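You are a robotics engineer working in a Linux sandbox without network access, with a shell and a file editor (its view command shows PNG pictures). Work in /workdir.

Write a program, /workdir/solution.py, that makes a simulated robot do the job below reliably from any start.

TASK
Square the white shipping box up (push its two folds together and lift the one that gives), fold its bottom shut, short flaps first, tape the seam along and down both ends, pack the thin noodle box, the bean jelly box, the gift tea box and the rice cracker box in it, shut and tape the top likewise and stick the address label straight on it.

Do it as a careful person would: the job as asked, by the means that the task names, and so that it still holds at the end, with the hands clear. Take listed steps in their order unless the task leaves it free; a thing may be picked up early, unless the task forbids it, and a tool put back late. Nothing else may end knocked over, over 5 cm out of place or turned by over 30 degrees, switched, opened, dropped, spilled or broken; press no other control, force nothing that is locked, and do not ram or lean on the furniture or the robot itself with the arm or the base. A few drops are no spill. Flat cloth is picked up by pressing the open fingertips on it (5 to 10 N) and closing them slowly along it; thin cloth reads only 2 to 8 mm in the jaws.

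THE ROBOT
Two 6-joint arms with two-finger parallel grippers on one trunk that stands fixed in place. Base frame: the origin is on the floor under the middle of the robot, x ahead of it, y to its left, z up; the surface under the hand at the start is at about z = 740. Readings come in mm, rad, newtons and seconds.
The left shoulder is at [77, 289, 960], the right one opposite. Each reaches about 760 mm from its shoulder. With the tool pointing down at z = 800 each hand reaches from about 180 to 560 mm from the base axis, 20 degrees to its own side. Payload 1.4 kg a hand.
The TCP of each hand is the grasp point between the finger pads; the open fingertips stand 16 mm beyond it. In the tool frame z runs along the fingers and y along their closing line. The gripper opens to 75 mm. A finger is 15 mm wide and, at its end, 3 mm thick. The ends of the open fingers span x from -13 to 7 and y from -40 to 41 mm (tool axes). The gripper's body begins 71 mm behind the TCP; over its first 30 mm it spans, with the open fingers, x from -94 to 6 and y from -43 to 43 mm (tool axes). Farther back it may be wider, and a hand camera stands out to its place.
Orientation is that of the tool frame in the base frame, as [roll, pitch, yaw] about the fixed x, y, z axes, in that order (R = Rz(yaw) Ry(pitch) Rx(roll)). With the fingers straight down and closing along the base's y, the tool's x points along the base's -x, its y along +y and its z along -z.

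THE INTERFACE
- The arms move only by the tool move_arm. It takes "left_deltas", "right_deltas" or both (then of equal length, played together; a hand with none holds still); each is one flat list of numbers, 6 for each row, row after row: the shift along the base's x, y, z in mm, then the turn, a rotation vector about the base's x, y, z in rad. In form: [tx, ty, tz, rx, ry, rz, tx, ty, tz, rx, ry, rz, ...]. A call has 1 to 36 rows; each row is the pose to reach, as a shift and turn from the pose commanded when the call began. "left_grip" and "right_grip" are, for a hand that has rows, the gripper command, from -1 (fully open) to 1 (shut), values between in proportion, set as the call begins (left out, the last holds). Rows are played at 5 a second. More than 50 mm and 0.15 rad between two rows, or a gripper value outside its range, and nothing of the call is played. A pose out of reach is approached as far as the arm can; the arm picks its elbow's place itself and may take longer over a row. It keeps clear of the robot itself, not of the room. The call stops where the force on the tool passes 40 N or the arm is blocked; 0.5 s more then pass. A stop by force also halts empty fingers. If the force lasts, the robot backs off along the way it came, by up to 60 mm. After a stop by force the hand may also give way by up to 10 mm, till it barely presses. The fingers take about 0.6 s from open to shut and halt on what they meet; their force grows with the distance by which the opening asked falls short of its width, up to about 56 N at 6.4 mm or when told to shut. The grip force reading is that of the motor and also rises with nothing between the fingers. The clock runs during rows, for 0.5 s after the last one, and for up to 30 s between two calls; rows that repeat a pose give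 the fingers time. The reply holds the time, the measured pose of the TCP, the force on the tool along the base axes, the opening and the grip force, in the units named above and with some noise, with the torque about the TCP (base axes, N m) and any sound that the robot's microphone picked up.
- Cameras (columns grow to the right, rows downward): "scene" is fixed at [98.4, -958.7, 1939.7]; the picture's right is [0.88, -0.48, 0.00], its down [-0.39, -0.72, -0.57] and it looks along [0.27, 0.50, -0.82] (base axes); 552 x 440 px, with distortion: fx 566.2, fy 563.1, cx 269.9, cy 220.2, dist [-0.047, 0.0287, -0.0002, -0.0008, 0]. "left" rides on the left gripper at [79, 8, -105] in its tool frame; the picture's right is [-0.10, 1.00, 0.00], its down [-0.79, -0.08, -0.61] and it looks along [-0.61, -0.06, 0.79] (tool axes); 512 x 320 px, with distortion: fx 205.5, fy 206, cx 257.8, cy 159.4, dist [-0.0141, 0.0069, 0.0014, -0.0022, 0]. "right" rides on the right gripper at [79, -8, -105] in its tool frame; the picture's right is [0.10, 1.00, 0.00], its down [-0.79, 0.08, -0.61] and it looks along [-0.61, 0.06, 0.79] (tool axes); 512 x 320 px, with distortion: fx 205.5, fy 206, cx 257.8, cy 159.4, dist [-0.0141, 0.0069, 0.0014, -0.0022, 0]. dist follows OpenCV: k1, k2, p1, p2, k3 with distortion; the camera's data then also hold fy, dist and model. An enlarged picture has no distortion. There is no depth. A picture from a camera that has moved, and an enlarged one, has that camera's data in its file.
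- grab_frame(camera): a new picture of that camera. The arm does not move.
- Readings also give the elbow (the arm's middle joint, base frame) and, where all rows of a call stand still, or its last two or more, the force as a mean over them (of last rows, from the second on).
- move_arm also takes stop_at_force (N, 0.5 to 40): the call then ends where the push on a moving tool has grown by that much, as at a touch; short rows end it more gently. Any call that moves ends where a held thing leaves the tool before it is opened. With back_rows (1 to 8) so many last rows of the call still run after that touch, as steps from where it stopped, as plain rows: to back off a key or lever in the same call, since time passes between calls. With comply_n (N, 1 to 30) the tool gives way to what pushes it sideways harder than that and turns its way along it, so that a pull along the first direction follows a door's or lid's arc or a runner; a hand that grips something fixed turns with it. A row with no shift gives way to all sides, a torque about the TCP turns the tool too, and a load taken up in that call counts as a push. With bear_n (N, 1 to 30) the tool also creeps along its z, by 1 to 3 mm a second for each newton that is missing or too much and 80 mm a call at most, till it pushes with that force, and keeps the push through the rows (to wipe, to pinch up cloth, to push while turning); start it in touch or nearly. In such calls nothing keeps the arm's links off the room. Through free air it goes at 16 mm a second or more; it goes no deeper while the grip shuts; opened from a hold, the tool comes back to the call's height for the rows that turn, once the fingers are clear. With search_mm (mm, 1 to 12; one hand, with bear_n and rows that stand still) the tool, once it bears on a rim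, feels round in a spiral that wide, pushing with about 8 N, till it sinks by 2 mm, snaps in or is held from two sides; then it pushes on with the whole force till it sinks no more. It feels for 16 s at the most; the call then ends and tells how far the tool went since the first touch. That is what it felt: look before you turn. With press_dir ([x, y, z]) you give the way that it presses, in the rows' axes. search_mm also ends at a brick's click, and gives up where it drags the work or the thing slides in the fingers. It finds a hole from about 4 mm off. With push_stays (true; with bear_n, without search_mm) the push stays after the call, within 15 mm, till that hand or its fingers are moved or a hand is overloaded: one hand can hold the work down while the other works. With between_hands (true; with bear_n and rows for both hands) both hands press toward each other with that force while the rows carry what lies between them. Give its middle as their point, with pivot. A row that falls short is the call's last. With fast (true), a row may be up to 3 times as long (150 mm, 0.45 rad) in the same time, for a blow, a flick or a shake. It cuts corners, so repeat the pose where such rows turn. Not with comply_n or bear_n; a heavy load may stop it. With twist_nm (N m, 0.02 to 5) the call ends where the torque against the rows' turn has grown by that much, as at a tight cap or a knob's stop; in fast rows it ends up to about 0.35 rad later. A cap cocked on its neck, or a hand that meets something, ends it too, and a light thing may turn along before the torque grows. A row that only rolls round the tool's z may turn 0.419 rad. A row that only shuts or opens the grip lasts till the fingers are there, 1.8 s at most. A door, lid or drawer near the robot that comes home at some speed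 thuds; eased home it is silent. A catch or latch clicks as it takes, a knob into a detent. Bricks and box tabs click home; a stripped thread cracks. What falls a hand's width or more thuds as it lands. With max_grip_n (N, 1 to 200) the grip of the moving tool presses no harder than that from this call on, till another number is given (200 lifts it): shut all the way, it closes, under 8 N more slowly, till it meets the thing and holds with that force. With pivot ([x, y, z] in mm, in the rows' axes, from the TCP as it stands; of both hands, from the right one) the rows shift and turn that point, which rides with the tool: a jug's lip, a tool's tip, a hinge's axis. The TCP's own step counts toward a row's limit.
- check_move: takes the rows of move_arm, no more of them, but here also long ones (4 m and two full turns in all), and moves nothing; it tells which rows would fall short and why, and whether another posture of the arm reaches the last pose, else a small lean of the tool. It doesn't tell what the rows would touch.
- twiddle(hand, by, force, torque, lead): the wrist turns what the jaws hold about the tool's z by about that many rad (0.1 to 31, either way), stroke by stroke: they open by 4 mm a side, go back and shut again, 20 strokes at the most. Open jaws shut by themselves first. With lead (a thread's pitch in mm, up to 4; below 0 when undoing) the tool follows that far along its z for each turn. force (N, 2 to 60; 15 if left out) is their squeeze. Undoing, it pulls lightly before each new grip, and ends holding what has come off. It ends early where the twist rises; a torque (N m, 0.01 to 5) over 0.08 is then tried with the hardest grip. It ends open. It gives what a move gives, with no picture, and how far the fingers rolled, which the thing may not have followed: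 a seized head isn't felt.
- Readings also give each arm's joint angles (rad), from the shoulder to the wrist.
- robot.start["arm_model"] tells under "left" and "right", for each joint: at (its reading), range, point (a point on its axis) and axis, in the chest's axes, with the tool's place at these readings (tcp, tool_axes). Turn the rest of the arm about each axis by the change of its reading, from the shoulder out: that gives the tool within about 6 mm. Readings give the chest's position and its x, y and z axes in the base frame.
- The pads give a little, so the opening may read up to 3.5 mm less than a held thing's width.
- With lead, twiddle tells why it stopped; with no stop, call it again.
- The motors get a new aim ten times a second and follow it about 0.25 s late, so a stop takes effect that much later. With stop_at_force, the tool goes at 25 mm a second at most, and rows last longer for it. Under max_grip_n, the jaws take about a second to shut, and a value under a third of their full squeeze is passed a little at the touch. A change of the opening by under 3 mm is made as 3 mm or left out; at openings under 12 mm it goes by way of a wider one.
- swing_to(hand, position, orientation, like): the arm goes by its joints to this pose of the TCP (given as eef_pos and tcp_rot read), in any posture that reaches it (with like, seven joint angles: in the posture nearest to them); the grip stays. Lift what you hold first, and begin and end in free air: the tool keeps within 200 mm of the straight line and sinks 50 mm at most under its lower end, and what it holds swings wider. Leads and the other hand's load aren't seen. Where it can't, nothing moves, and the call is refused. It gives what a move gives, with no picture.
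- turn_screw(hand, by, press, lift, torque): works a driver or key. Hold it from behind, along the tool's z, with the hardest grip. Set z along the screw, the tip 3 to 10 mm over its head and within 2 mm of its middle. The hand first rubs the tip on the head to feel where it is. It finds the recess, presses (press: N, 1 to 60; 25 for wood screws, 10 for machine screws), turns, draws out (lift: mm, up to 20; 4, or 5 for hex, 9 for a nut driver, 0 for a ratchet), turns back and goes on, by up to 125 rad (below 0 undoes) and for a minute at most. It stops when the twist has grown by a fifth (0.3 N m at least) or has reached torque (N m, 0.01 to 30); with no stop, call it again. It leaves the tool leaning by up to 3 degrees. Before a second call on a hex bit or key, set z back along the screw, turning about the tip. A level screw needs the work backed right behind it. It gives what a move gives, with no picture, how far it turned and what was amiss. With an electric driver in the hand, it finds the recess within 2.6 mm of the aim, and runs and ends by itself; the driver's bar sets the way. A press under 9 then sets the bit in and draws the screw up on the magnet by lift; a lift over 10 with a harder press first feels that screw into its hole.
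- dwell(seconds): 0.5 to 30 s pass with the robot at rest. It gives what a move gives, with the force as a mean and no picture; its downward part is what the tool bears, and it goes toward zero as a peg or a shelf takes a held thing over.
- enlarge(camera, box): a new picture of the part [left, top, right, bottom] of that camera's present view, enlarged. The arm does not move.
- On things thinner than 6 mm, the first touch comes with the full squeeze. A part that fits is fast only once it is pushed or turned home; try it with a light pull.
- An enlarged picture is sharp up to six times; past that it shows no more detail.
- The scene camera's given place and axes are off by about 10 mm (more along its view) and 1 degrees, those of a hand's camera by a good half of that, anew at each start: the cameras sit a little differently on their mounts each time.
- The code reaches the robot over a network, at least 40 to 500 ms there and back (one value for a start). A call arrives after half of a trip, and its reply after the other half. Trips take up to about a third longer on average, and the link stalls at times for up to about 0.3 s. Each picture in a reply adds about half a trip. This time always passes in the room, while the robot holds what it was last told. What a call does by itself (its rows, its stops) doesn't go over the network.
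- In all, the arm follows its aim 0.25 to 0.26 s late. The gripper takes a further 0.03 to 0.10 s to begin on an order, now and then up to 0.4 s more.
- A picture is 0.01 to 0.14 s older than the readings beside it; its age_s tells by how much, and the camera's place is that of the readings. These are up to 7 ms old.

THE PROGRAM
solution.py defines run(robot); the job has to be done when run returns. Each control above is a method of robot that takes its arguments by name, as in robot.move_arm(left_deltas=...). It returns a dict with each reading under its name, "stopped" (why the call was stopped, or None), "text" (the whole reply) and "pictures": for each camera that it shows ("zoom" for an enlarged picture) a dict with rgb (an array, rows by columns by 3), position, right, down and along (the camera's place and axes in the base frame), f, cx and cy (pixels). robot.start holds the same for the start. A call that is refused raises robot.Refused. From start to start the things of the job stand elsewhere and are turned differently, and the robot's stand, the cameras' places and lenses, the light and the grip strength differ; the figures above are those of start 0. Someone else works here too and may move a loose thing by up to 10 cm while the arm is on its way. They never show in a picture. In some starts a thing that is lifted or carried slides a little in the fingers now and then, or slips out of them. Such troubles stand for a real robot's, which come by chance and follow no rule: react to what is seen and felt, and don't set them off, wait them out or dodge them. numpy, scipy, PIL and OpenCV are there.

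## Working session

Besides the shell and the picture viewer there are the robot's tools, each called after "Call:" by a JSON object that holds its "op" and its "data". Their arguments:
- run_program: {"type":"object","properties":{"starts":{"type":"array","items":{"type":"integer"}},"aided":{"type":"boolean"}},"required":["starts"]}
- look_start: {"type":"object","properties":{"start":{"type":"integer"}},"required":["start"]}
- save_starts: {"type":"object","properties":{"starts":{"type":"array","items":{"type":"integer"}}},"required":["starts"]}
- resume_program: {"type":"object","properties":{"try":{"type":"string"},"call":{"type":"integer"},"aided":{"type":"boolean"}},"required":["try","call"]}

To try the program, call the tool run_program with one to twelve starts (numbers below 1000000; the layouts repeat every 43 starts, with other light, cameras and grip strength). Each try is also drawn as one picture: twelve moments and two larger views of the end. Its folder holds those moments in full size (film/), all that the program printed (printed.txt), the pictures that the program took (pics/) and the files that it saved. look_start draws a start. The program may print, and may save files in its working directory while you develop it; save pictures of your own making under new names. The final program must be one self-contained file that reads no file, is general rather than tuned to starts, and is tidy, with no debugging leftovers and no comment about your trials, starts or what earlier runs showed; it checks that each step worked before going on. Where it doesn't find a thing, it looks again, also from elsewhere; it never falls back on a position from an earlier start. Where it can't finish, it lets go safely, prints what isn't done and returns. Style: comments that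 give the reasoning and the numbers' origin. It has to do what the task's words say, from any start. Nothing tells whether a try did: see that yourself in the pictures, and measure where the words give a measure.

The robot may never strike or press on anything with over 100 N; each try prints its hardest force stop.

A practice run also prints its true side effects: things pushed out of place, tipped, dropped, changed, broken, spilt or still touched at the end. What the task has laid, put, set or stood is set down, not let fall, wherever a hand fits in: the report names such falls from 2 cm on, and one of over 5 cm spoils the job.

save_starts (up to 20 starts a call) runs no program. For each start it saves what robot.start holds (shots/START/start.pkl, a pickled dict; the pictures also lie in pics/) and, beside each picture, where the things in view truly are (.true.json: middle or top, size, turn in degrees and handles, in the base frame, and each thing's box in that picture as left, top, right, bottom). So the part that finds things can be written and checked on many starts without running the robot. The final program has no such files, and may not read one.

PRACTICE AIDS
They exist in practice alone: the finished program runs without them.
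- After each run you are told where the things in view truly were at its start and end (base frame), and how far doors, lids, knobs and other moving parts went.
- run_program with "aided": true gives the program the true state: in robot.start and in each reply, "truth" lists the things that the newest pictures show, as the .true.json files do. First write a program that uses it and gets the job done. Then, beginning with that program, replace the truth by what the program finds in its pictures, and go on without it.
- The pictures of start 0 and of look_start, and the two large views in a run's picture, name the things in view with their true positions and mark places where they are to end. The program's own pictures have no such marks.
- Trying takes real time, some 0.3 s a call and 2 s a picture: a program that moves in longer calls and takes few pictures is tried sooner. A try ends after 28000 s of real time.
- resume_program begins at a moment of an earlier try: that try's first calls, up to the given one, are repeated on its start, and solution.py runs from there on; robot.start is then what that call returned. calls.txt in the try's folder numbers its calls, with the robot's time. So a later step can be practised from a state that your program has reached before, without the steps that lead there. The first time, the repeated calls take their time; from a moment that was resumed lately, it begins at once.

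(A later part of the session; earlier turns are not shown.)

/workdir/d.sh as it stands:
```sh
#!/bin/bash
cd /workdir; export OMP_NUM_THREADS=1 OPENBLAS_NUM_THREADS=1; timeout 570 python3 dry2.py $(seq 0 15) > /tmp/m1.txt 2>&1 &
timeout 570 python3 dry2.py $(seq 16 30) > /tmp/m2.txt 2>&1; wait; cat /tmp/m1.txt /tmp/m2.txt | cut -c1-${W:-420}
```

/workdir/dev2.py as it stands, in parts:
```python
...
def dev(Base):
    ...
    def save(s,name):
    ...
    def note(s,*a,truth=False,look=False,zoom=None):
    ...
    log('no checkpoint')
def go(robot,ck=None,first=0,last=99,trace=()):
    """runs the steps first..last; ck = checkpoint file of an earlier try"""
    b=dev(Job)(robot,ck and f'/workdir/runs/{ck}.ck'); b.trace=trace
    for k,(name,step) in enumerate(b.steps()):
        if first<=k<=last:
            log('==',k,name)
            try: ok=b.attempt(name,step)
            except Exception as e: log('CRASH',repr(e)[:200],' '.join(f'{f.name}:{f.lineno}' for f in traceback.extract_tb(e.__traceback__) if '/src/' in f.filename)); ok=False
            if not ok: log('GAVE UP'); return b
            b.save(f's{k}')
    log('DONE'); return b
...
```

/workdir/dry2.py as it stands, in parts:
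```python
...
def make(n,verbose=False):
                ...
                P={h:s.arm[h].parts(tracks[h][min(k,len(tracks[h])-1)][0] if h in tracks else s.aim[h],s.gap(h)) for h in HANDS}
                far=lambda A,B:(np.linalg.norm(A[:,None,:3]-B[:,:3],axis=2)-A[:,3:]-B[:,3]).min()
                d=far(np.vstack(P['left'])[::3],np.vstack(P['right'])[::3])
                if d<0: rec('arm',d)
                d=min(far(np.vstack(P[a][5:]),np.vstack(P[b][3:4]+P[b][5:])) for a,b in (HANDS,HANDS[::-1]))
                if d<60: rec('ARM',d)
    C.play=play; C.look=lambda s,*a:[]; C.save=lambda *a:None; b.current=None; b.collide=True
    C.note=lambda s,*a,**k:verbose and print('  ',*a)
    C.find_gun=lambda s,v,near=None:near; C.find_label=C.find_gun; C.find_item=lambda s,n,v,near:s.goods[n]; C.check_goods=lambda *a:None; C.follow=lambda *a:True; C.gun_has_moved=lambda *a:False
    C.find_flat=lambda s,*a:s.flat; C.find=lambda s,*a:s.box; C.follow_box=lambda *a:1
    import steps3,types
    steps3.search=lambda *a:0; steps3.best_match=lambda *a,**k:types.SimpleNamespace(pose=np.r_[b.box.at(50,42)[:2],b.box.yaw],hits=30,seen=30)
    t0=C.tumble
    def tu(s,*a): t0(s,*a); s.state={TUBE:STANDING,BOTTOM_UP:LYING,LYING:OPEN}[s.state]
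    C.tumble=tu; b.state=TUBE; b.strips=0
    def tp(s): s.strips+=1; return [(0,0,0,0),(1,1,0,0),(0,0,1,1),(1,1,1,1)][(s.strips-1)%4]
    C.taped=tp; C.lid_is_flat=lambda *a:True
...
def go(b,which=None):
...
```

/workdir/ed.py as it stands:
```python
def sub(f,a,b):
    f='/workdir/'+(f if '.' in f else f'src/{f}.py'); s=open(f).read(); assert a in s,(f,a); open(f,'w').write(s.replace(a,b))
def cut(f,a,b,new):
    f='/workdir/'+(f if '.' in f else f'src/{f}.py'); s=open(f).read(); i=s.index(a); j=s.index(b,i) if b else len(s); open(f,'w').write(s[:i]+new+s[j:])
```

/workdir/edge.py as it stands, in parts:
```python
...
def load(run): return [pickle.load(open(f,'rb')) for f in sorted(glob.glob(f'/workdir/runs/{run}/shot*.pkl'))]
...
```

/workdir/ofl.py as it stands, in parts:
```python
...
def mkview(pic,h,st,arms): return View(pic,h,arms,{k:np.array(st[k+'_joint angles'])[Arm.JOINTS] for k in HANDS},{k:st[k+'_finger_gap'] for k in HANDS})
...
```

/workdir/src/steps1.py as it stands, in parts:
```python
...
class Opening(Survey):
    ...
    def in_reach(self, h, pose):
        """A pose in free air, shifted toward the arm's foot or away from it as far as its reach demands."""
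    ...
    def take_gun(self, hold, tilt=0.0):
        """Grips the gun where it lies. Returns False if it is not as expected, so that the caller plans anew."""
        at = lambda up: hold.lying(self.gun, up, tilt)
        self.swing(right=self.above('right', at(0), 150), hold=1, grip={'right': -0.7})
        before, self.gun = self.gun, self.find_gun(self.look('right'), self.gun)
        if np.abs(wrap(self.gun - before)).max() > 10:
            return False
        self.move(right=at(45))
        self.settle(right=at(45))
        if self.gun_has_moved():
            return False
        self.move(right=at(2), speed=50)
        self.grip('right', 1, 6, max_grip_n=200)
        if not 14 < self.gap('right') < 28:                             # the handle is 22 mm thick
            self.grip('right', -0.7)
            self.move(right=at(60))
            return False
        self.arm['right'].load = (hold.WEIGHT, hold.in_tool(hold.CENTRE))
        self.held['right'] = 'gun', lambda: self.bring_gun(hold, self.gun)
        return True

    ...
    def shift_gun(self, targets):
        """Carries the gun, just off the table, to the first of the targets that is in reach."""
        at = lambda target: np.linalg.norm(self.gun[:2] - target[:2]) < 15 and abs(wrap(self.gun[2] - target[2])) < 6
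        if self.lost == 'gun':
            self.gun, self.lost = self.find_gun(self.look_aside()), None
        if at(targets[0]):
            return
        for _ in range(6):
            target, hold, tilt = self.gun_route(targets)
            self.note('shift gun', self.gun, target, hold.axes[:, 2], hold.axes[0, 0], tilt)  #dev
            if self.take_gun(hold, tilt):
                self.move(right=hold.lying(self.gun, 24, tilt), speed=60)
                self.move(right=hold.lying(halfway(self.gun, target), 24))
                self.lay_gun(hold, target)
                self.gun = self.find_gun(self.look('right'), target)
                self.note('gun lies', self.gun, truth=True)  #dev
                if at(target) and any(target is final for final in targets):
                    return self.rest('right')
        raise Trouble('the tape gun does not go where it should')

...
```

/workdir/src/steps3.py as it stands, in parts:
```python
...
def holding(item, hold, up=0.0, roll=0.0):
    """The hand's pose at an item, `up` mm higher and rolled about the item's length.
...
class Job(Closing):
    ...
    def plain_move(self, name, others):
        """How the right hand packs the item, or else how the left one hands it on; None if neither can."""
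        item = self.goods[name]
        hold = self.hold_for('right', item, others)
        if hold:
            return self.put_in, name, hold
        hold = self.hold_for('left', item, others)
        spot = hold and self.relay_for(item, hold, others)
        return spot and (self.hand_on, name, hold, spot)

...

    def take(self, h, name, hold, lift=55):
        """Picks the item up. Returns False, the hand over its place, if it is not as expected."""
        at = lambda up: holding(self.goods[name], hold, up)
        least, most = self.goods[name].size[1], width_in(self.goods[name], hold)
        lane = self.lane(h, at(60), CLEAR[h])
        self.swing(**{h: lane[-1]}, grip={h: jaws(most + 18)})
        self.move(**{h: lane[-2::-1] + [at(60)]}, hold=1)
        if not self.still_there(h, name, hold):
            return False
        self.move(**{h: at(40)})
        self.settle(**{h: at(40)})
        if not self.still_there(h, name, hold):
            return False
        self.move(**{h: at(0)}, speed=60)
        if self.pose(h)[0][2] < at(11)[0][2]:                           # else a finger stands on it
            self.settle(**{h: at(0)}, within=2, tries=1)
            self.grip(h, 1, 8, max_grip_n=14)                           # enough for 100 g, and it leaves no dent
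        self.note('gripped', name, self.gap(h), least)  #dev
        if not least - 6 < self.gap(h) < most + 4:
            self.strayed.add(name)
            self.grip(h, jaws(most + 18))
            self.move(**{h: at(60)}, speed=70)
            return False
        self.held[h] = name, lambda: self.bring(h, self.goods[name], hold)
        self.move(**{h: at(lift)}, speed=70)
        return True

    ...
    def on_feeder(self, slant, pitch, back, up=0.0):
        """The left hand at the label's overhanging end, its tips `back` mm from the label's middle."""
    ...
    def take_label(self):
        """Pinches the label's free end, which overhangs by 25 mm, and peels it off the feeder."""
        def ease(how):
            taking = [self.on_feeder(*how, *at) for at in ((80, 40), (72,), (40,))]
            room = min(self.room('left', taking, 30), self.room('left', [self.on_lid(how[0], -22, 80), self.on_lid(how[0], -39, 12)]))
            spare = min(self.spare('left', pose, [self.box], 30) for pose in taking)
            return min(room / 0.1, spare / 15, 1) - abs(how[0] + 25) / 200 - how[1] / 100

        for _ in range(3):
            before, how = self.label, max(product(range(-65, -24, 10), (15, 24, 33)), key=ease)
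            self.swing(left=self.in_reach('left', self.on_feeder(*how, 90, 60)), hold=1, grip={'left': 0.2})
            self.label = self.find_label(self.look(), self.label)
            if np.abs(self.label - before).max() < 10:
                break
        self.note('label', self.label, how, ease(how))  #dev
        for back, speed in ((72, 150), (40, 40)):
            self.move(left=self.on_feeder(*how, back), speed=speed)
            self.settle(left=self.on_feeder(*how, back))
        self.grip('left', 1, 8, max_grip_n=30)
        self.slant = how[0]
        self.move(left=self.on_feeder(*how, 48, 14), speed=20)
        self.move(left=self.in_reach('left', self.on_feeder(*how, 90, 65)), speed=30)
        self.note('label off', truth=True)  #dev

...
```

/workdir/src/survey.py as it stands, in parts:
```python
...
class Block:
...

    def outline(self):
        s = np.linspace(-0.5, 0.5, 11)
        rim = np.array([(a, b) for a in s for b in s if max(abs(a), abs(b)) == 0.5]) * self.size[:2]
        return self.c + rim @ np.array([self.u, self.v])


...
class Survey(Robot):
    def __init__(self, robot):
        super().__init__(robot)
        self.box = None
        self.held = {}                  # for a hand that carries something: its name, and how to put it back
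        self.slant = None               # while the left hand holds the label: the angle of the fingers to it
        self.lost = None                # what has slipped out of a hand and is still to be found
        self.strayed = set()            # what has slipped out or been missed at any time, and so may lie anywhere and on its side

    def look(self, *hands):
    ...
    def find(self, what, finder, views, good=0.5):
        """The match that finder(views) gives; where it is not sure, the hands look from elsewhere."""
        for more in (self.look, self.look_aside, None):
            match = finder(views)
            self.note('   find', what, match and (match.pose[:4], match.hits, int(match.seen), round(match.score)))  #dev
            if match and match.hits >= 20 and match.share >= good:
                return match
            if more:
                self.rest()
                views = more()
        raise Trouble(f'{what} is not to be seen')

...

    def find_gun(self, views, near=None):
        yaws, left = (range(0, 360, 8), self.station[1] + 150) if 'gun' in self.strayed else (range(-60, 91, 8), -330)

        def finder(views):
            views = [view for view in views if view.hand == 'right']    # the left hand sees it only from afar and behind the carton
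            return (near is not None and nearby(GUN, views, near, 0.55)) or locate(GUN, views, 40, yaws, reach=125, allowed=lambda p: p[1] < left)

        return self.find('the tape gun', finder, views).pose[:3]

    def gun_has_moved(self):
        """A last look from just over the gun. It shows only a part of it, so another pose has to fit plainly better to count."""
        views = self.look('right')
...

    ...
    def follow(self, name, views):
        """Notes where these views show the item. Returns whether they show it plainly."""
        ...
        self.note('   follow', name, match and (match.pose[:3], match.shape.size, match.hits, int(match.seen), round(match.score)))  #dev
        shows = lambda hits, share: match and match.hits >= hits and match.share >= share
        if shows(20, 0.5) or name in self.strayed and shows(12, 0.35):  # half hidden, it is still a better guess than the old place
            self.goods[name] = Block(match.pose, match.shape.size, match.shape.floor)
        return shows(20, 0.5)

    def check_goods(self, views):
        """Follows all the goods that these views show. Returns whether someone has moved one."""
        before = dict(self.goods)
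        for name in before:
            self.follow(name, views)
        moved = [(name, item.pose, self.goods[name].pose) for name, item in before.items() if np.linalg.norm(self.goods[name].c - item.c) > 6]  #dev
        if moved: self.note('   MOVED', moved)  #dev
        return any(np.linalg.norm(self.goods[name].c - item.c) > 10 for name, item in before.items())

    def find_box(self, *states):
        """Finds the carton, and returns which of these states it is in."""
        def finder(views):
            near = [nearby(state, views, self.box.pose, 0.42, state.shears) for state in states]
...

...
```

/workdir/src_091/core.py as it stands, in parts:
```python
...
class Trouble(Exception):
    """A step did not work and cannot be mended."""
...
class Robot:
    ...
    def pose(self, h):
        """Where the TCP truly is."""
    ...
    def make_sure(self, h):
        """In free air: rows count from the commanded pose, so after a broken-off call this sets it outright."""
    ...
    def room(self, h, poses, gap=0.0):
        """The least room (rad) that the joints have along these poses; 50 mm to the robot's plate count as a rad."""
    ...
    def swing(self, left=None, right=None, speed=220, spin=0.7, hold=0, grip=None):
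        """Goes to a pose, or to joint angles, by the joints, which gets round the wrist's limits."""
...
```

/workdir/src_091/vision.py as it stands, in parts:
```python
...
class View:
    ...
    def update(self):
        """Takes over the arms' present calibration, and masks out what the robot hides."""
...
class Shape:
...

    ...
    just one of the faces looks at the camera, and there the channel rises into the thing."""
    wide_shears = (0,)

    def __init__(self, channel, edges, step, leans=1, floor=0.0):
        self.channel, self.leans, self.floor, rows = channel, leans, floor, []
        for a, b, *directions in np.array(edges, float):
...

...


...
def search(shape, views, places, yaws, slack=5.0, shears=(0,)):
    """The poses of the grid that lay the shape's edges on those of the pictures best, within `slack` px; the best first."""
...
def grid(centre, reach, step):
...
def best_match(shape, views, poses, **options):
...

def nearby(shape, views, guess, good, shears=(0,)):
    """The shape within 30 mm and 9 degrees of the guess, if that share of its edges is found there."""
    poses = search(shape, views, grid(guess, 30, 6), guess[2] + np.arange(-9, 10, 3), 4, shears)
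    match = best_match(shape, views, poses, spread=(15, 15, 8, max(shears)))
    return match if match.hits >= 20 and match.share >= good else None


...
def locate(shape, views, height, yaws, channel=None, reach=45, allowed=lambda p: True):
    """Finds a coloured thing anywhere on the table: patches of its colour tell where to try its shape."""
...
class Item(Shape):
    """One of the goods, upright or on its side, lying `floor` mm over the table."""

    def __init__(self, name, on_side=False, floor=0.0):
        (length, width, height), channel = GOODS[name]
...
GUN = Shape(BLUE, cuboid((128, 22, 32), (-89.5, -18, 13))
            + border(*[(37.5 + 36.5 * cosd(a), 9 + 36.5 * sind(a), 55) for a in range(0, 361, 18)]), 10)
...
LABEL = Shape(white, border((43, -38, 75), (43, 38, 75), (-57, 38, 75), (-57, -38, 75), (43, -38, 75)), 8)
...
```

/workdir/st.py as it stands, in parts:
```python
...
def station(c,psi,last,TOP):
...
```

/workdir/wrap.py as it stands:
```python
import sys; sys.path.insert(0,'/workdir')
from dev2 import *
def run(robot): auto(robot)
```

View /workdir/v/a.png

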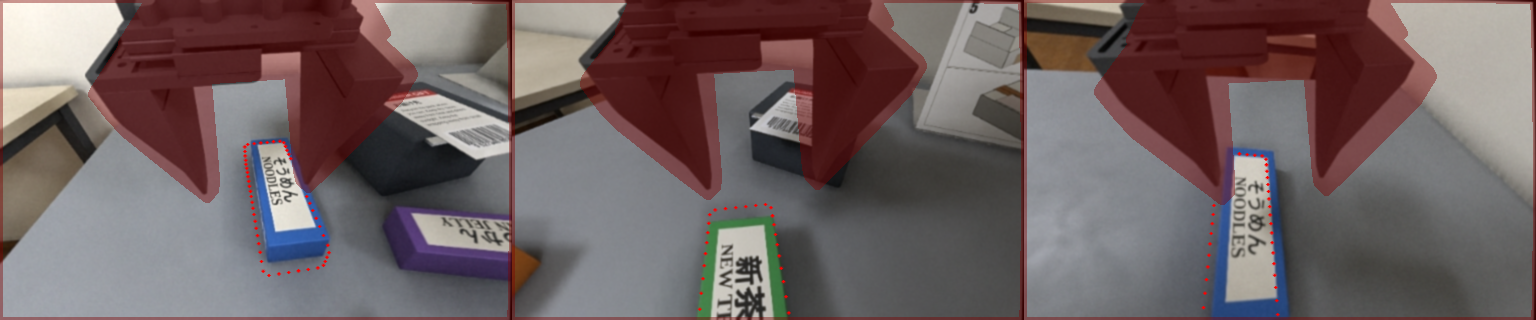

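```bash
cd /workdir && for r in 091_start100 089_start48 081_start29 081_start25; do echo $r; grep -aE "find the label \(|\] label|FAILED|== 12|hanging" runs/$r/log.txt | cut -c1-150 | tail -9; done
cat > t42.py <<'E'
import warnings; warnings.simplefilter('ignore')
from ofl import *
from steps3 import *
for d in sorted(glob.glob('runs/09[1-2]_*')+glob.glob('runs/08[19]_*'))[int(sys.argv[1])::2]:
    cks=glob.glob(d+'/s11.ck')
    if not cks: continue
    ck=pickle.load(open(cks[0],'rb')); arms=ck['arm']
    P=[p for p in (pickle.load(open(f,'rb')) for f in sorted(glob.glob(d+'/shot*.pkl'))[-90:]) if p['tag'].endswith('take_label') and p['cam']!='scene'][:2]
    if len(P)<2: continue
    V=[mkview(p,p['cam'],p['state'],arms) for p in P]; g=ck['label']; out=[]
    for views in (V,V[:1]):
        poses=search(LABEL,views,grid(g,30,6),g[2]+np.arange(-9,10,3),4)
        for spread in ((15,15,8),(15,15,8,0,4)):
            m=best_match(LABEL,views,poses,spread=spread); out.append(f'{m.hits}/{m.seen} {np.r_[m.pose[:3]-g,m.pose[4]]}')
    print(d[5:],*out,flush=True)
E
(python3 t42.py 0 > /tmp/a.txt &) ; python3 t42.py 1 > /tmp/b.txt; sleep 8; cat /tmp/a.txt /tmp/b.txt | sed 's/  */ /g'
```

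```text
091_start100
[53 104s]    find the label (array([687.5, -23.3, -62.4,   0. ]), 60, 148, 13)
[56 121s]    find the label (array([668.5, -15.1,  26.2,   0. ]), 75, 88, 48)
== 12 laying the label on
[745 1483s]    find the label (array([662. , -14.6,  27.4,   0. ]), 52, 68, 32)
[745 1483s] label [662.  -14.6  27.4] (-25, 15) 0.61
[756 1502s] label off
[764 1513s] hanging [ 494.3 -204.4   -5.1    0.     1.9    0.    -5.1] 40 40 0.49 2.98 -25 42.0
089_start48
[53 95s]    find the label (array([653.3,   9.8, -26. ,   0. ]), 68, 158, 21)
[56 114s]    find the label (array([653.1,  10.8, -26. ,   0. ]), 74, 88, 48)
== 12 laying the label on
[797 1484s]    find the label (array([651.7,   8.8, -26.7,   0. ]), 79, 82, 54)
[797 1484s] label [651.7   8.8 -26.7] (-25, 15) 0.85
[808 1501s] label off
[814 1511s] hanging [ 503.5 -211.1   -3.9    0.     1.7    0.    -4.1] 40 40 0.45 3.67 -25 42.0
[818 1514s] hanging [ 503.5 -213.9   -4.     0.     1.1   -0.1   -4.1] 44 44 0.36 0.88 -25.45 39.04
081_start29
[56 108s]    find the label (array([549.5,  62.9,   2.9,   0. ]), 76, 88, 50)
== 12 laying the label on
[736 1342s]    find the label (array([552.2,  62.9,   1.5,   0. ]), 59, 86, 33)
[736 1342s] label [552.2  62.9   1.5] (-25, 24) 0.76
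[743 1355s] label off
[749 1364s] hanging [ 453.2 -187.8   -4.2    0.     5.1   -0.1   -2.6] 42 42 1.21 8.29 -25 42.0
[752 1366s] hanging [ 454.4 -185.9   -5.1    0.     1.2   -0.1   -3.7] 36 40 0.32 10.32 -26.21 35.61
[755 1368s] hanging [ 454.1 -203.8   -5.2    0.     5.9   -0.1   -3.5] 44 44 0.2 -7.56 -26.53 25.8
[760 1372s] hanging [ 452.8 -197.4   -5.8    0.     6.2   -0.2   -3.2] 44 44 -0.39 -1.31 -26.73 33.67
081_start25
[53 115s]    find the label (array([465. , 158.5,  12.1,   0. ]), 76, 158, 29)
[56 136s]    find the label (array([463.5, 154.5,  12. ,   0. ]), 75, 88, 49)
== 12 laying the label on
[683 1595s]    find the label (array([466.4, 151.9,  10.1,   0. ]), 66, 79, 42)
[683 1595s] label [466.4 151.9  10.1] (-25, 33) 0.67
[692 1615s] label off
[698 1626s] hanging [ 457.4 -184.2   -0.2    0.     1.8    0.1   -3.8] 29 29 3.16 12.03 -25 42.0
[703 1632s] hanging [ 456.2 -201.    -3.1    0.     1.2    0.    -5.4] 37 37 0.28 -4.82 -28.16 34.93
[708 1638s] hanging [ 456.  -196.6   -3.3    0.     1.6   -0.    -5. ] 35 35 0.05 -0.42 -28.45 40.2
081_start20 79/81 [ 0.1 -4.4 -0.9 0. ] 79/81 [-1.2 -3.3 -0.9 1.4] 37/37 [ 0.2 -4.5 -1.1 0. ] 36/36 [-1.8 -2.4 -0.8 2.2]
081_start22 72/88 [ 1.7 -4. -0.4 0. ] 72/88 [ 0.4 -3.2 -0.5 1. ] 38/44 [ 1.8 -3.9 -0.6 0. ] 44/44 [-2.8 -0.9 -0.9 3.2]
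081_start24 68/81 [-0.8 0.5 -1.3 0. ] 70/80 [-1.6 0.8 -1.3 0.6] 34/36 [-0.8 0.7 -1.1 0. ] 36/36 [-3.9 2.1 -1. 2.2]
081_start28 75/81 [ 0.5 -1. -1. 0. ] 69/81 [-0.3 -0.2 -1. 0.8] 37/37 [ 0.6 -0.8 -1. 0. ] 36/36 [-1.5 1.3 -0.8 2.2]
089_start116 74/81 [ 1. -1.9 -1.5 0. ] 71/81 [ 0.8 -1.3 -1.5 0.4] 36/37 [ 1. -1.7 -1.2 0. ] 36/36 [-0.2 0.9 -1.3 1.8]
089_start46 78/81 [-0.2 -2.6 -1.2 0. ] 80/81 [-0.7 -1. -0.7 1.5] 36/37 [ 0.5 -2.5 -0.3 0. ] 35/36 [-1.2 0.4 -0.6 2.5]
089_start49 66/82 [ 1.1 -0.8 -0. 0. ] 66/82 [-0.8 1.2 -0.2 2. ] 28/38 [ 1.2 -0.8 -0. 0. ] 38/38 [-1.7 2.4 -0.2 3. ]
089_start58 47/79 [-1.6 -0.2 -2.3 0. ] 53/79 [-3.8 0.7 -1.7 1.6] 25/35 [-1.8 0.2 -1.9 0. ] 35/35 [-6.9 2.1 -1.2 3.7]
089_start70 59/79 [-0.1 1.6 -0.7 0. ] 59/79 [-0.1 1.5 -0.7 -0. ] 35/35 [-0.1 1.8 -0.6 0. ] 35/35 [-2. 3. -0.4 1.4]
091_start100 52/68 [-6.6 0.5 1.1 0. ] 60/69 [-3.4 -0.7 0.6 -2.2] 28/33 [-6.7 0.7 1.4 0. ] 33/33 [-3.8 -0.5 0.6 -1.9]
091_start103 79/87 [-0.7 -2.1 -0.5 0. ] 74/87 [-1.8 -1.2 -0.5 1. ] 43/43 [-0.7 -2.1 -0.5 0. ] 42/42 [-3.6 0.5 -0.7 2.5]
091_start86 51/80 [ 1.7 -1.8 -1.9 0. ] 55/79 [-0.5 -1.1 -1.4 1.9] 21/36 [ 1.7 -1.8 -1.8 0. ] 35/35 [-4.1 0.8 -0.7 4.5]
091_start94 77/79 [ 0.1 -0.9 -0.7 0. ] 76/79 [-0.2 -0.2 -0.8 0.7] 35/35 [-0.2 -0.7 -0.6 0. ] 34/34 [-1.6 1.9 -0.5 2.3]
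091_start97 78/83 [-0.9 -0. -0. 0. ] 78/83 [-2.4 0.7 -0.5 1.4] 38/39 [-0.9 -0.1 -0.1 0. ] 38/38 [-4.2 2. -0.3 2.9]
092_start96 71/77 [ 0.5 -1.9 -1. 0. ] 74/77 [-0.4 -0.2 -1.1 1.5] 30/33 [ 0.7 -1.8 -1.1 0. ] 33/33 [-1. 0.7 -0.9 2.3]
081_start21 64/73 [ 1.4 -2.9 -0.3 0. ] 59/73 [ 0.4 -2.3 -0.8 1.1] 22/29 [ 2.1 -4. -0.6 0. ] 28/29 [-3.3 1. -0.7 3.7]
081_start25 66/79 [ 2.9 -2.7 -2. 0. ] 64/79 [ 2.4 -2.7 -1.3 0.8] 26/35 [ 3. -2.3 -1.3 0. ] 34/34 [-1.2 0.9 -0.9 4.5]
081_start27 74/84 [-1.8 1.5 -0.3 0. ] 73/84 [-2.3 1.8 -0.4 0.4] 40/40 [-1.8 1.6 -0.3 0. ] 39/39 [-4.6 3.5 -0.5 2.1]
081_start29 59/86 [ 2.6 -0. -1.4 0. ] 55/85 [ 1.3 1.1 -1.5 1.6] 21/42 [ 2.7 0. -1.3 0. ] 41/41 [-3.4 5.5 -1.6 6.7]
081_start47 68/83 [-9. 1.4 -1.6 0. ] 77/83 [-6.9 0.4 -1.6 -1.4] 38/39 [-8.9 1.5 -1.6 0. ] 39/39 [-7.7 0.9 -1.6 -0.9]
089_start112 62/78 [ 0.5 -3.3 -0.7 0. ] 62/78 [ 0.7 -3.8 -0.7 -0.3] 28/34 [ 0.6 -3.1 -0.7 0. ] 33/33 [-1.9 0.3 -0.7 3.1]
089_start45 65/79 [ 1.4 -1. -1. 0. ] 67/79 [-0.4 -0.1 -0.8 1.6] 26/35 [ 1.5 -1. -1. 0. ] 35/35 [-2.5 1.4 -0.4 3.2]
089_start48 79/82 [-1.4 -2. -0.7 0. ] 78/82 [-0.8 -3.1 -0.9 -0.7] 37/38 [-2. -1.6 -0.2 0. ] 38/38 [-2.7 -0. -0.4 1. ]
089_start56 60/77 [-1.8 0.6 -0.9 0. ] 61/77 [-2.6 1.3 -0.8 0.6] 24/33 [-1.8 0.9 -0.7 0. ] 33/33 [-5.4 3.6 -0. 2.8]
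089_start62 59/82 [-0.3 -2.1 -1.3 0. ] 65/82 [-2.5 -0.7 -1.5 2. ] 22/38 [-0.3 -1.9 -1.1 0. ] 37/37 [-4.6 1.3 -1.2 3.8]
091_start102 70/79 [ 0.1 -3.6 -1. 0. ] 73/79 [-0.1 -2.5 -1.7 1.1] 24/35 [ 0.1 -3.3 -0.9 0. ] 35/35 [-1.9 0.6 -1. 3. ]
091_start87 62/79 [-0.5 -1.7 -0.8 0. ] 63/79 [-1.6 -0.5 -0.6 1.3] 30/35 [-0.4 -1.6 -0.8 0. ] 35/35 [-3. 1.2 -0.4 2.9]
091_start93 73/84 [-0.7 1.2 -0.6 0. ] 68/84 [-2. 2.4 -0.5 1.3] 38/40 [-0.6 1.4 -0.5 0. ] 40/40 [-3.4 3.8 -0.4 2.6]
091_start98 64/76 [ 1.6 -5. -0.1 0. ] 63/75 [ 2.4 -5.7 -0.3 -0.7] 22/31 [ 1.7 -4.9 -0.3 0. ] 30/30 [-2.1 -1. -0.5 3.6]
```

```bash
cd /workdir && cat > t43.py <<'E'
import warnings; warnings.simplefilter('ignore')
from ofl import *
from steps3 import *
rows=[]
for d in sorted(glob.glob('runs/091_*')+glob.glob('runs/089_*'))[int(sys.argv[1])::2]:
    cks=glob.glob(d+'/s1.ck')
    if not cks: continue
    arms=pickle.load(open(cks[0],'rb'))['arm']; off=None
    for f in sorted(glob.glob(d+'/shot*.pkl'))[:420]:
        p=pickle.load(open(f,'rb'))
        if p['cam']!='right' or not p['tag'].endswith(('take_gun','shift_gun','gun_has_moved')) or 'blue tape gun' not in p['fresh']: continue
        for k in HANDS: arms[k].error=p['error'][k]; arms[k].load=p['load'][k]
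        v=mkview(p,'right',p['state'],arms); t=p['truth']['blue tape gun']; g=vec(*t['centre'][:2],t['yaw'])
        poses=search(GUN,[v],grid(g,36,6),g[2]+np.arange(-9,10,3),4); out=[]
        for spread in ((15,15,8),(15,15,8,0,4)):
            m=best_match(GUN,[v],poses,spread=spread); out.append((m.hits,m.seen,*(m.pose[:3]-g),m.pose[4]))
        rows.append((d[5:],p['call'],p['tag'].split('>')[-1],np.array(out)))
pickle.dump(rows,open(f'/tmp/rows{sys.argv[1]}.pkl','wb'))
E
(python3 t43.py 0 &) ; python3 t43.py 1; sleep 15; python3 - <<'E'
import pickle,numpy as np
np.set_printoptions(precision=1,suppress=True,linewidth=220)
R0=pickle.load(open('/tmp/rows0.pkl','rb'))+pickle.load(open('/tmp/rows1.pkl','rb'))
for tag in ('take_gun','shift_gun','gun_has_moved'):
    R=[r for r in R0 if r[2]==tag]; A=np.array([r[-1] for r in R]); sh=A[:,:,0]/A[:,:,1]
    print(tag,len(R),np.percentile(sh,[0,5,20,50],axis=0).T*100,np.percentile(A[:,:,0],[0,5,20],axis=0).T)
    print('diff', np.percentile(np.linalg.norm(A[:,1,2:4]-A[:,0,2:4],axis=1),[50,90,100]), 'height',np.percentile(A[:,1,5],[0,10,50,90,100]))
    for k in np.argsort(sh[:,1])[:3]: print('   ',*R[k][:-1],*[f'{int(o[0])}/{int(o[1])} {o[2:]}' for o in A[k]])
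E
```

```text
take_gun 146 [[60.7 65.3 68.6 75.5]
 [67.9 69.9 73.6 86.3]] [[17. 31. 34.]
 [26. 35. 37.]]
diff [ 0.4  6.7 38.5] height [-31.8  -7.4  -3.5  -0.7   3.8]
    091_start87 671 take_gun 35/53 [-23.8  -4.1  -1.1   0. ] 36/53 [-23.7  -4.1  -1.1  -0.4]
    091_start100 693 take_gun 34/51 [-5.7 -0.4  1.1  0. ] 35/51 [-5.5 -0.3  1.  -2.4]
    091_start94 699 take_gun 34/51 [-16.3  -2.4  -0.5   0. ] 35/51 [-16.3  -2.3  -0.5  -0.8]
shift_gun 47 [[62.5 75.1 83.1 89.4]
 [89.5 92.5 94.8 97.2]] [[31.  33.  34.2]
 [33.  35.  38. ]]
diff [ 4.8  7.4 11.5] height [-12.6  -8.5  -5.   -2.7   0.4]
    091_start93 799 shift_gun 33/38 [23.1  6.9  0.5  0. ] 34/38 [23.9  7.1  0.6 -0.4]
    091_start86 784 shift_gun 35/56 [-10.8  -0.2  -1.1   0. ] 51/56 [  0.7  -0.5  -0.5 -12.6]
    089_start58 70 shift_gun 45/53 [16.9  5.1  1.1  0. ] 49/53 [20.   5.3  0.8 -3.9]
gun_has_moved 63 [[53.3 54.4 55.6 58.1]
 [53.2 57.6 63.2 70.2]] [[20.  22.1 24. ]
 [25.  27.1 31.4]]
diff [ 8.4 19.  27.1] height [-33.1 -27.1 -14.6  -2.8   0.3]
    091_start87 186 gun_has_moved 28/47 [-24.3  -4.   -0.5   0. ] 25/47 [-24.4  -3.4  -0.4  -2.3]
    091_start87 676 gun_has_moved 26/47 [-25.   -3.1  -2.2   0. ] 27/47 [-25.1  -2.9  -1.9  -1.6]
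    091_start87 248 gun_has_moved 26/47 [-24.6  -2.5  -2.2   0. ] 27/47 [-24.7  -2.4  -1.8  -2. ]
```

```bash
cd /workdir && python3 - <<'E'
from ed import *
# height freedom for the goods
sub('vision','''    wide_shears = (0,)

    def __init__(self, channel, edges''','''    wide_shears = (0,)
    sunk = 0                    # how far off its height may seem to be (mm)

    def __init__(self, channel, edges''')
sub('vision','''    """One of the goods, upright or on its side, lying `floor` mm over the table."""
''','''    """One of the goods, upright or on its side, lying `floor` mm over the table."""
    sunk = 4                    # to a camera this close, the arm's error in height is several px
''')
sub('vision',"    match = best_match(shape, views, poses, spread=(15, 15, 8, max(shears)))\n    return match if","    match = best_match(shape, views, poses, spread=(15, 15, 8, max(shears), shape.sunk))\n    return match if")
# same place
sub('survey','''    def outline(self):
        s = np''','''    def is_like(self, other):
        """Whether two looks can have shown the same thing unmoved: the two hands' ideas of a place differ by up to 15 mm."""
        return np.linalg.norm(self.c - other.c) < 20 and abs(self.yaw - other.yaw) < 6 and (self.size == other.size).all()

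    def outline(self):
        s = np''')
cut('survey','    def check_goods','    def find_box','''    def check_goods(self, views):
        """Follows the goods that have moved; for the others, what a nearer look told is kept. Returns whether any has."""
        before = dict(self.goods)
        for name, item in before.items():
            self.follow(name, views)
            if self.goods[name].is_like(item):
                self.goods[name] = item
        moved = [(name, item.pose, self.goods[name].pose) for name, item in before.items() if self.goods[name] is not item]  #dev
        if moved: self.note('   MOVED', moved)  #dev
        return self.goods != before

''')
cut('steps3',"        item = self.goods[name]\n        moved = max(","    def take(",'''        return self.goods[name].is_like(before) and self.room(h, [holding(self.goods[name], hold)]) > -0.03

''')
# the gun
cut('survey','    def find_gun(','    def gun_has_moved','''    def match_gun(self, views):
        yaws, left = (range(0, 360, 8), self.station[1] + 150) if 'gun' in self.strayed else (range(-60, 91, 8), -330)
        views = [view for view in views if view.hand == 'right']        # the left hand sees it only from afar and behind the carton
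        return locate(GUN, views, 40, yaws, reach=125, allowed=lambda p: p[1] < left)

    def find_gun(self, views):
        return self.find('the tape gun', self.match_gun, views).pose[:3]

    def see_gun(self):
        """Looks at the gun from over it. The left hand may be holding the flaps, so a search has to wait till it has let go."""
        views = self.look('right')
        match = nearby(GUN, views, self.gun, 0.55) or self.match_gun(views)
        self.note('   find the tape gun', match and (match.pose[:4], match.hits, int(match.seen), round(match.score)))  #dev
        if not shows(match, 20, 0.5):
            self.lost = 'gun'
            raise Trouble('the tape gun is not where it was')
        self.gun = match.pose[:3]

''')
sub('survey',"            if match and match.hits >= 20 and match.share >= good:\n","            if shows(match, 20, good):\n")
sub('survey',"""        shows = lambda hits, share: match and match.hits >= hits and match.share >= share
        if shows(20, 0.5) or name in self.strayed and shows(12, 0.35):  # half hidden, it is still a better guess than the old place
""","""        plain = shows(match, 20, 0.5)
        if plain or name in self.strayed and shows(match, 12, 0.35):    # half hidden, it is still a better guess than the old place
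""")
sub('survey',"        return shows(20, 0.5)\n","        return plain\n")
sub('vision',"    return match if match.hits >= 20 and match.share >= good else None\n","    return match if shows(match, 20, good) else None\n")
sub('vision',"def nearby(shape,",'''def shows(match, hits, share):
    """Whether at least so many edge points, and that share of those in view, were found."""
    return match is not None and match.hits >= hits and match.share >= share


def nearby(shape,''')
sub('steps1',"""        before, self.gun = self.gun, self.find_gun(self.look('right'), self.gun)
""","""        before = self.gun
        self.see_gun()
""")
sub('steps1',"                self.gun = self.find_gun(self.look('right'), target)\n","                self.see_gun()\n")
sub('survey',"self.lost = None                # what has slipped out of a hand and is still to be found","self.lost = None                # what has slipped out of a hand or gone from its place, and is still to be found")
# the label
sub('steps3',"""        self.note('label', self.label, how, ease(how))  #dev
""","""        self.note('label', self.label, how, ease(how))  #dev
        self.swing(left=self.in_reach('left', self.on_feeder(*how, 90, 60)), grip={'left': 0.2})    # it may have looked from elsewhere
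""")
sub('dry2.py',"C.find_gun=lambda s,v,near=None:near; C.find_label=C.find_gun;","C.see_gun=lambda s:None; C.find_label=lambda s,v,near=None:near;")
E
grep -n "find_gun\|see_gun" src/*.py | cut -c1-150; sed -n '/def still_there/,/def lies/p' src/steps3.py; python3 dry2.py 4 | cut -c1-300
```

```text
src/steps1.py:169:        self.see_gun()
src/steps1.py:222:            self.gun, self.lost = self.find_gun(self.look_aside()), None
src/steps1.py:232:                self.see_gun()
src/survey.py:105:        self.gun = self.home = self.find_gun(views)
src/survey.py:138:    def find_gun(self, views):
src/survey.py:141:    def see_gun(self):
    def still_there(self, h, name, hold):
        """Looks at the item from the approaching hand. Returns False if it has to be planned for anew."""
        before = self.goods[name]
        if not self.follow(name, self.look(h)):
            self.strayed.add(name)
            return False
        return self.goods[name].is_like(before) and self.room(h, [holding(self.goods[name], hold)]) > -0.03

    def take(self, h, name, hold, lift=55):
        """Picks the item up. Returns False, the hand over its place, if it is not as expected."""
        at = lambda up: holding(self.goods[name], hold, up)
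        least, most = self.goods[name].size[1], width_in(self.goods[name], hold)
        lane = self.lane(h, at(60), CLEAR[h])
        self.swing(**{h: lane[-1]}, grip={h: jaws(most + 18)})
        self.move(**{h: lane[-2::-1] + [at(60)]}, hold=1)
        if not self.still_there(h, name, hold):
            return False
        self.move(**{h: at(40)})
        self.settle(**{h: at(40)})
        if not self.still_there(h, name, hold):
            return False
        self.move(**{h: at(0)}, speed=60)
        if self.pose(h)[0][2] < at(11)[0][2]:                           # else a finger stands on it
            self.settle(**{h: at(0)}, within=2, tries=1)
            self.grip(h, 1, 8, max_grip_n=14)                           # enough for 100 g, and it leaves no dent
        self.note('gripped', name, self.gap(h), least)  #dev
        if not least - 6 < self.gap(h) < most + 4:
            self.strayed.add(name)
            self.grip(h, jaws(most + 18))
            self.move(**{h: at(60)}, speed=70)
            return False
        self.held[h] = name, lambda: self.bring(h, self.goods[name], hold)
        self.move(**{h: at(lift)}, speed=70)
        return True

    def lies(self, name, item):
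4 ok 1219 [ 426. -285.  -90.] [ 309.2 -744.2    3. ] 2hn pn hj pj pt pc  lay_label:386 l ARM 59 (8s)
```

```bash
cd /workdir && sed -n 203,218p runs/091_start90/calls.txt | cut -c1-110; cat > solution.py <<'E'
import sys; sys.path.insert(0,'/workdir')
from dev2 import *
def run(robot):
    b=dev(Job)(robot,'/workdir/runs/091_start90/s5.ck'); b.now.update(robot.start); b.lost='gun'; b.strayed={'gun'}; b.calls=214
    b.unsure=set(HANDS); b.save('x'); 
    for h in HANDS: b.make_sure(h)
    b.save('x'); go(robot,None,6,99,b=b)
E
python3 - <<'E'
import sys; sys.path.insert(0,'/workdir')
from ed import *
sub('dev2.py',"def go(robot,ck=None,first=0,last=99,trace=()):","def go(robot,ck=None,first=0,last=99,trace=(),b=None):")
sub('dev2.py',"    b=dev(Job)(robot,ck and f'/workdir/runs/{ck}.ck'); b.trace=trace","    b=b or dev(Job)(robot,ck and f'/workdir/runs/{ck}.ck'); b.trace=trace")
E
```

```text
203 419.4 s move_arm
204 421.8 s move_arm
205 422.0 s enlarge
206 422.3 s grab_frame
207 424.0 s move_arm
208 426.4 s move_arm
209 428.8 s move_arm
210 430.3 s move_arm
211 432.6 s move_arm
212 439.4 s move_arm
213 440.4 s swing_to
214 441.4 s swing_to
215 441.6 s grab_frame
216 441.9 s grab_frame
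217 444.0 s move_arm
218 444.3 s grab_frame
```

Call:
{"op": "resume_program", "data": {"try": "091_start90", "call": 214, "aided": true}}

```text
start 90: the simulator could not run this start; take another
```

```bash
cd /workdir && ls -dt runs/* | head -3; ls runs/095* 2>/dev/null | head; cat runs/095*/log.txt 2>/dev/null | tail -5 | cut -c1-200; cat runs/095*/printed.txt 2>/dev/null | tail; grep -a "checkpoint" runs/094_start90/log.txt
```

```text
runs/095_start90
runs/094_start90
runs/093_start90
printed.txt
solution.py
## checkpoint strip189_187 call 187 t 374.4
## checkpoint strip189_231 call 231 t 486.6
## checkpoint strip189_255 call 255 t 547.2
## checkpoint strip189_293 call 293 t 638.7
## checkpoint s6 call 293 t 638.7
## checkpoint s7 call 330 t 694.9
```

```bash
cd /workdir && cat > solution.py <<'E'
import sys; sys.path.insert(0,'/workdir')
from dev2 import *
def run(robot):
    b=dev(Job)(robot,'/workdir/runs/091_start90/s5.ck'); b.lost='gun'; b.strayed={'gun'}
    go(robot,None,6,99,b=b)
E
```

```text
(no output)
```

Call:
{"op": "resume_program", "data": {"try": "091_start90", "call": 181, "aided": true}}

```text
start 90: the program ran to its end; ended at 1611 s after 632 calls; force stops 0; side effects: none; picture: runs/096_start90/film.png
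truly, at the start (base frame, mm): white shipping box middle [461.0, -236.0, 742.0], turned -78.0 degrees; thin noodle box middle [654.0, 105.0, 754.0], turned 172.0 degrees; white shipping box inside top [417.0, -245.0, 828.0], turned -78.0 degrees; bean jelly box middle [566.0, 243.0, 755.0], turned -169.0 degrees; gift tea box middle [514.0, -11.0, 760.0], turned -47.0 degrees; rice cracker box middle [389.0, -20.0, 760.0], turned 130.0 degrees; address label middle [675.0, -54.0, 815.0], turned -74.0 degrees; white shipping box left bottom flap middle [365.0, -220.0, 749.0], turned to 0.0 degrees (shut 90.0, open 0.0); white shipping box front bottom flap middle [369.0, -255.0, 742.0], turned to 0.0 degrees (shut 90.0, open 0.0); white shipping box left wall middle [453.0, -201.0, 749.0], turned to 2.0 degrees (shut 90.0, open 0.0); white shipping box back bottom flap middle [404.0, -421.0, 752.0], turned to 0.0 degrees (shut 90.0, open 0.0); white shipping box left top flap middle [541.0, -183.0, 749.0], turned to 0.0 degrees (shut 90.0, open 0.0); white shipping box back wall middle [496.0, -402.0, 752.0], turned to 178.0 degrees (shut 90.0, open 0.0); white shipping box front top flap middle [552.0, -216.0, 742.0], turned to 0.0 degrees (shut 90.0, open 0.0); white shipping box back top flap middle [588.0, -382.0, 752.0], turned to 0.0 degrees (shut 90.0, open 0.0)
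truly, at the end (base frame, mm): white shipping box middle [445.0, -366.0, 792.0], turned 177.0 degrees; address label middle [458.0, -238.0, 845.0], turned -93.0 degrees; white shipping box front top flap middle [448.0, -323.0, 843.0], turned to 90.1 degrees (shut 90.0, open 0.0); white shipping box right top flap middle [371.0, -275.0, 839.0], turned to 89.9 degrees (shut 90.0, open 0.0); blue tape gun middle [534.0, -593.0, 769.0], turned 20.0 degrees; white shipping box right wall middle [328.0, -273.0, 792.0], turned to 89.5 degrees (shut 90.0, open 0.0); white shipping box left top flap middle [528.0, -284.0, 839.0], turned to 89.9 degrees (shut 90.0, open 0.0); white shipping box back top flap middle [451.0, -236.0, 843.0], turned to 90.1 degrees (shut 90.0, open 0.0); white shipping box front bottom flap middle [448.0, -323.0, 742.0], turned to 90.0 degrees (shut 90.0, open 0.0); white shipping box left wall middle [571.0, -286.0, 792.0], turned to 89.5 degrees (shut 90.0, open 0.0); white shipping box back bottom flap middle [451.0, -236.0, 742.0], turned to 90.0 degrees (shut 90.0, open 0.0); white shipping box back wall middle [454.0, -193.0, 792.0], turned to 90.5 degrees (shut 90.0, open 0.0)
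truly, parts that move: white shipping box left bottom flap turns from 90 (shut) to 0 (open) degrees: 0 at the start, 0 to 90 on the way, 89.7 at the end; white shipping box front bottom flap turns from 90 (shut) to 0 (open) degrees: 0 at the start, 0 to 90.3 on the way, 90 at the end; white shipping box left wall turns from 90 (shut) to 0 (open) degrees: 2 at the start, 2 to 89.5 on the way, 89.5 at the end; white shipping box back bottom flap turns from 90 (shut) to 0 (open) degrees: 0 at the start, 0 to 90.3 on the way, 90 at the end; white shipping box left top flap turns from 90 (shut) to 0 (open) degrees: 0 at the start, 0 to 104 on the way, 89.9 at the end; white shipping box back wall turns from 90 (shut) to 0 (open) degrees: 178 at the start, 90.5 to 178 on the way, 90.5 at the end; white shipping box front top flap turns from 90 (shut) to 0 (open) degrees: 0 at the start, -0.2 to 90.3 on the way, 90.1 at the end; white shipping box back top flap turns from 90 (shut) to 0 (open) degrees: 0 at the start, -0.2 to 90.3 on the way, 90.1 at the end
```

```bash
cd /workdir && grep -aE "tape gun|gun lies|shift gun|put_in|hand_on|make_way|draw_near|tug|FAILED|==|DONE|gripped|MOVED|follow" runs/096_start90/log.txt | sed 's/np.float64//g; s/  */ /g' | cut -c1-130 | head -70; cp wrap.py solution.py; ./d.sh | grep -v " ok " | cut -c1-250
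```

```text
== 6 taping the bottom
[195 396s] find the tape gun (array([ 302.4, -749.1, 4.4, 0. ]), 38, 50, 23)
[210 438s] find the tape gun (array([ 302.7, -749.7, 3.2, 0. ]), 35, 49, 20)
[273 594s] find the tape gun (array([ 314. , -748.7, 2.9, 0. ]), 32, 47, 18)
== 7 turning the box over
== 8 packing
[366 772s] follow thin noodle box (array([635.8, 98.1, 170.4]), (140, 48, 28), 176, 273, 80)
[366 772s] follow bean jelly box (array([552.4, 237.2, 9.3]), (130, 40, 30), 137, 219, 43)
[366 772s] follow gift tea box (array([497.1, -16.2, 132.8]), (100, 52, 40), 151, 230, 77)
[366 772s] follow rice cracker box (array([372.4, -24.9, 129.2]), (90, 54, 40), 135, 204, 73)
[369 772s] hand_on thin noodle box (-1, (44.0), (0.0), (-0.0), (0.0)) [ 386. 85. -195.]
[372 780s] follow thin noodle box (array([636.3, 99. , 171.1]), (140, 48, 28), 41, 41, 29)
[375 783s] follow thin noodle box (array([640.1, 100.1, 171.2]), (140, 48, 28), 55, 56, 37)
[378 789s] gripped thin noodle box 47.4 48.0
[394 809s] put_in thin noodle box (1, (-0.0), (-0.0), (0.0), (-0.0))
[397 817s] follow thin noodle box (array([ 381.1, 86.9, -195.1]), (140, 48, 28), 52, 56, 35)
[400 820s] follow thin noodle box (array([ 379.3, 88.4, -194.9]), (140, 48, 28), 50, 52, 34)
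[403 826s] gripped thin noodle box 47.4 48.0
[424 853s] hand_on bean jelly box (1, (12.0), (-0.0), (-0.0), (0.0)) [386. 65. -15.]
[427 859s] follow bean jelly box (array([553.1, 237.2, 10.7]), (130, 40, 30), 44, 50, 29)
[430 862s] follow bean jelly box (array([552.8, 236.9, 10.6]), (130, 40, 30), 44, 50, 29)
[433 868s] gripped bean jelly box 39.7 40.0
[449 888s] put_in bean jelly box (1, (0.0), (0.0), (0.0), (0.0))
[452 897s] follow bean jelly box (array([390.2, 73. , -14.4]), (130, 40, 30), 46, 50, 31)
[457 901s] follow bean jelly box (array([392. , 73.8, -14.4]), (130, 40, 30), 50, 50, 35)
[460 908s] gripped bean jelly box 39.7 40.0
[481 937s] put_in gift tea box (1, (-0.0), (-0.0), (0.0), (-0.0))
[484 944s] follow gift tea box (array([510.2, -10.6, 133.7]), (100, 52, 40), 39, 42, 26)
[489 949s] follow gift tea box (array([512.3, -10.2, 133.6]), (100, 52, 40), 35, 38, 23)
[490 951s] gripped gift tea box 70.1 52.0
[508 982s] follow gift tea box (array([477.6, -34.4, 133.6]), (100, 52, 40), 144, 230, 71)
[508 982s] follow rice cracker box (array([372.4, -24.3, 129.5]), (90, 54, 40), 141, 205, 77)
[508 982s] MOVED [('gift tea box', array([512.3, -10.2, 133.6]), array([477.6, -34.4, 133.6]))]
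[511 982s] put_in gift tea box (-1, (0.0), (-0.0), (0.0), (0.0))
[514 992s] follow gift tea box (array([486.3, -27.5, 134. ]), (100, 52, 40), 43, 43, 30)
[518 996s] follow gift tea box (array([490.2, -27.4, 134.3]), (100, 52, 40), 46, 46, 32)
[521 1002s] gripped gift tea box 51.5 52.0
[540 1028s] put_in rice cracker box (1, (0.0), (-0.0), (-0.0), (0.0))
[543 1035s] follow rice cracker box (array([372.3, -25.3, 129.7]), (90, 54, 40), 46, 46, 32)
[546 1038s] follow rice cracker box (array([371. , -23.5, 129.9]), (90, 54, 40), 46, 46, 32)
[549 1045s] gripped rice cracker box 52.2 54.0
== 9 setting it straight again
== 10 folding the top shut
== 11 taping the top
[617 1183s] find the tape gun (array([ 318.1, -750. , 3.1, 0. ]), 29, 47, 15)
[684 1342s] find the tape gun (array([ 311.2, -750.6, 2.8, 0. ]), 34, 48, 20)
== 12 laying the label on
== 13 smoothing it down
== 14 putting the tape gun back
[793 1585s] shift gun [ 309.1 -744.2 3. ] [ 515.6 -593.2 19.8] [ 0.3 0. -1. ] -0.97 0
[795 1588s] find the tape gun (array([ 314.5, -750.7, 4. , 0. ]), 36, 36, 25)
[811 1608s] find the tape gun (array([ 524.9, -594.3, 19.6, 0. ]), 38, 46, 24)
[811 1608s] gun lies [ 524.9 -594.3 19.6]
DONE
```

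```bash
cd /workdir && cp -r src src_097; diff wrap.py solution.py
```

```text
(no output)
```

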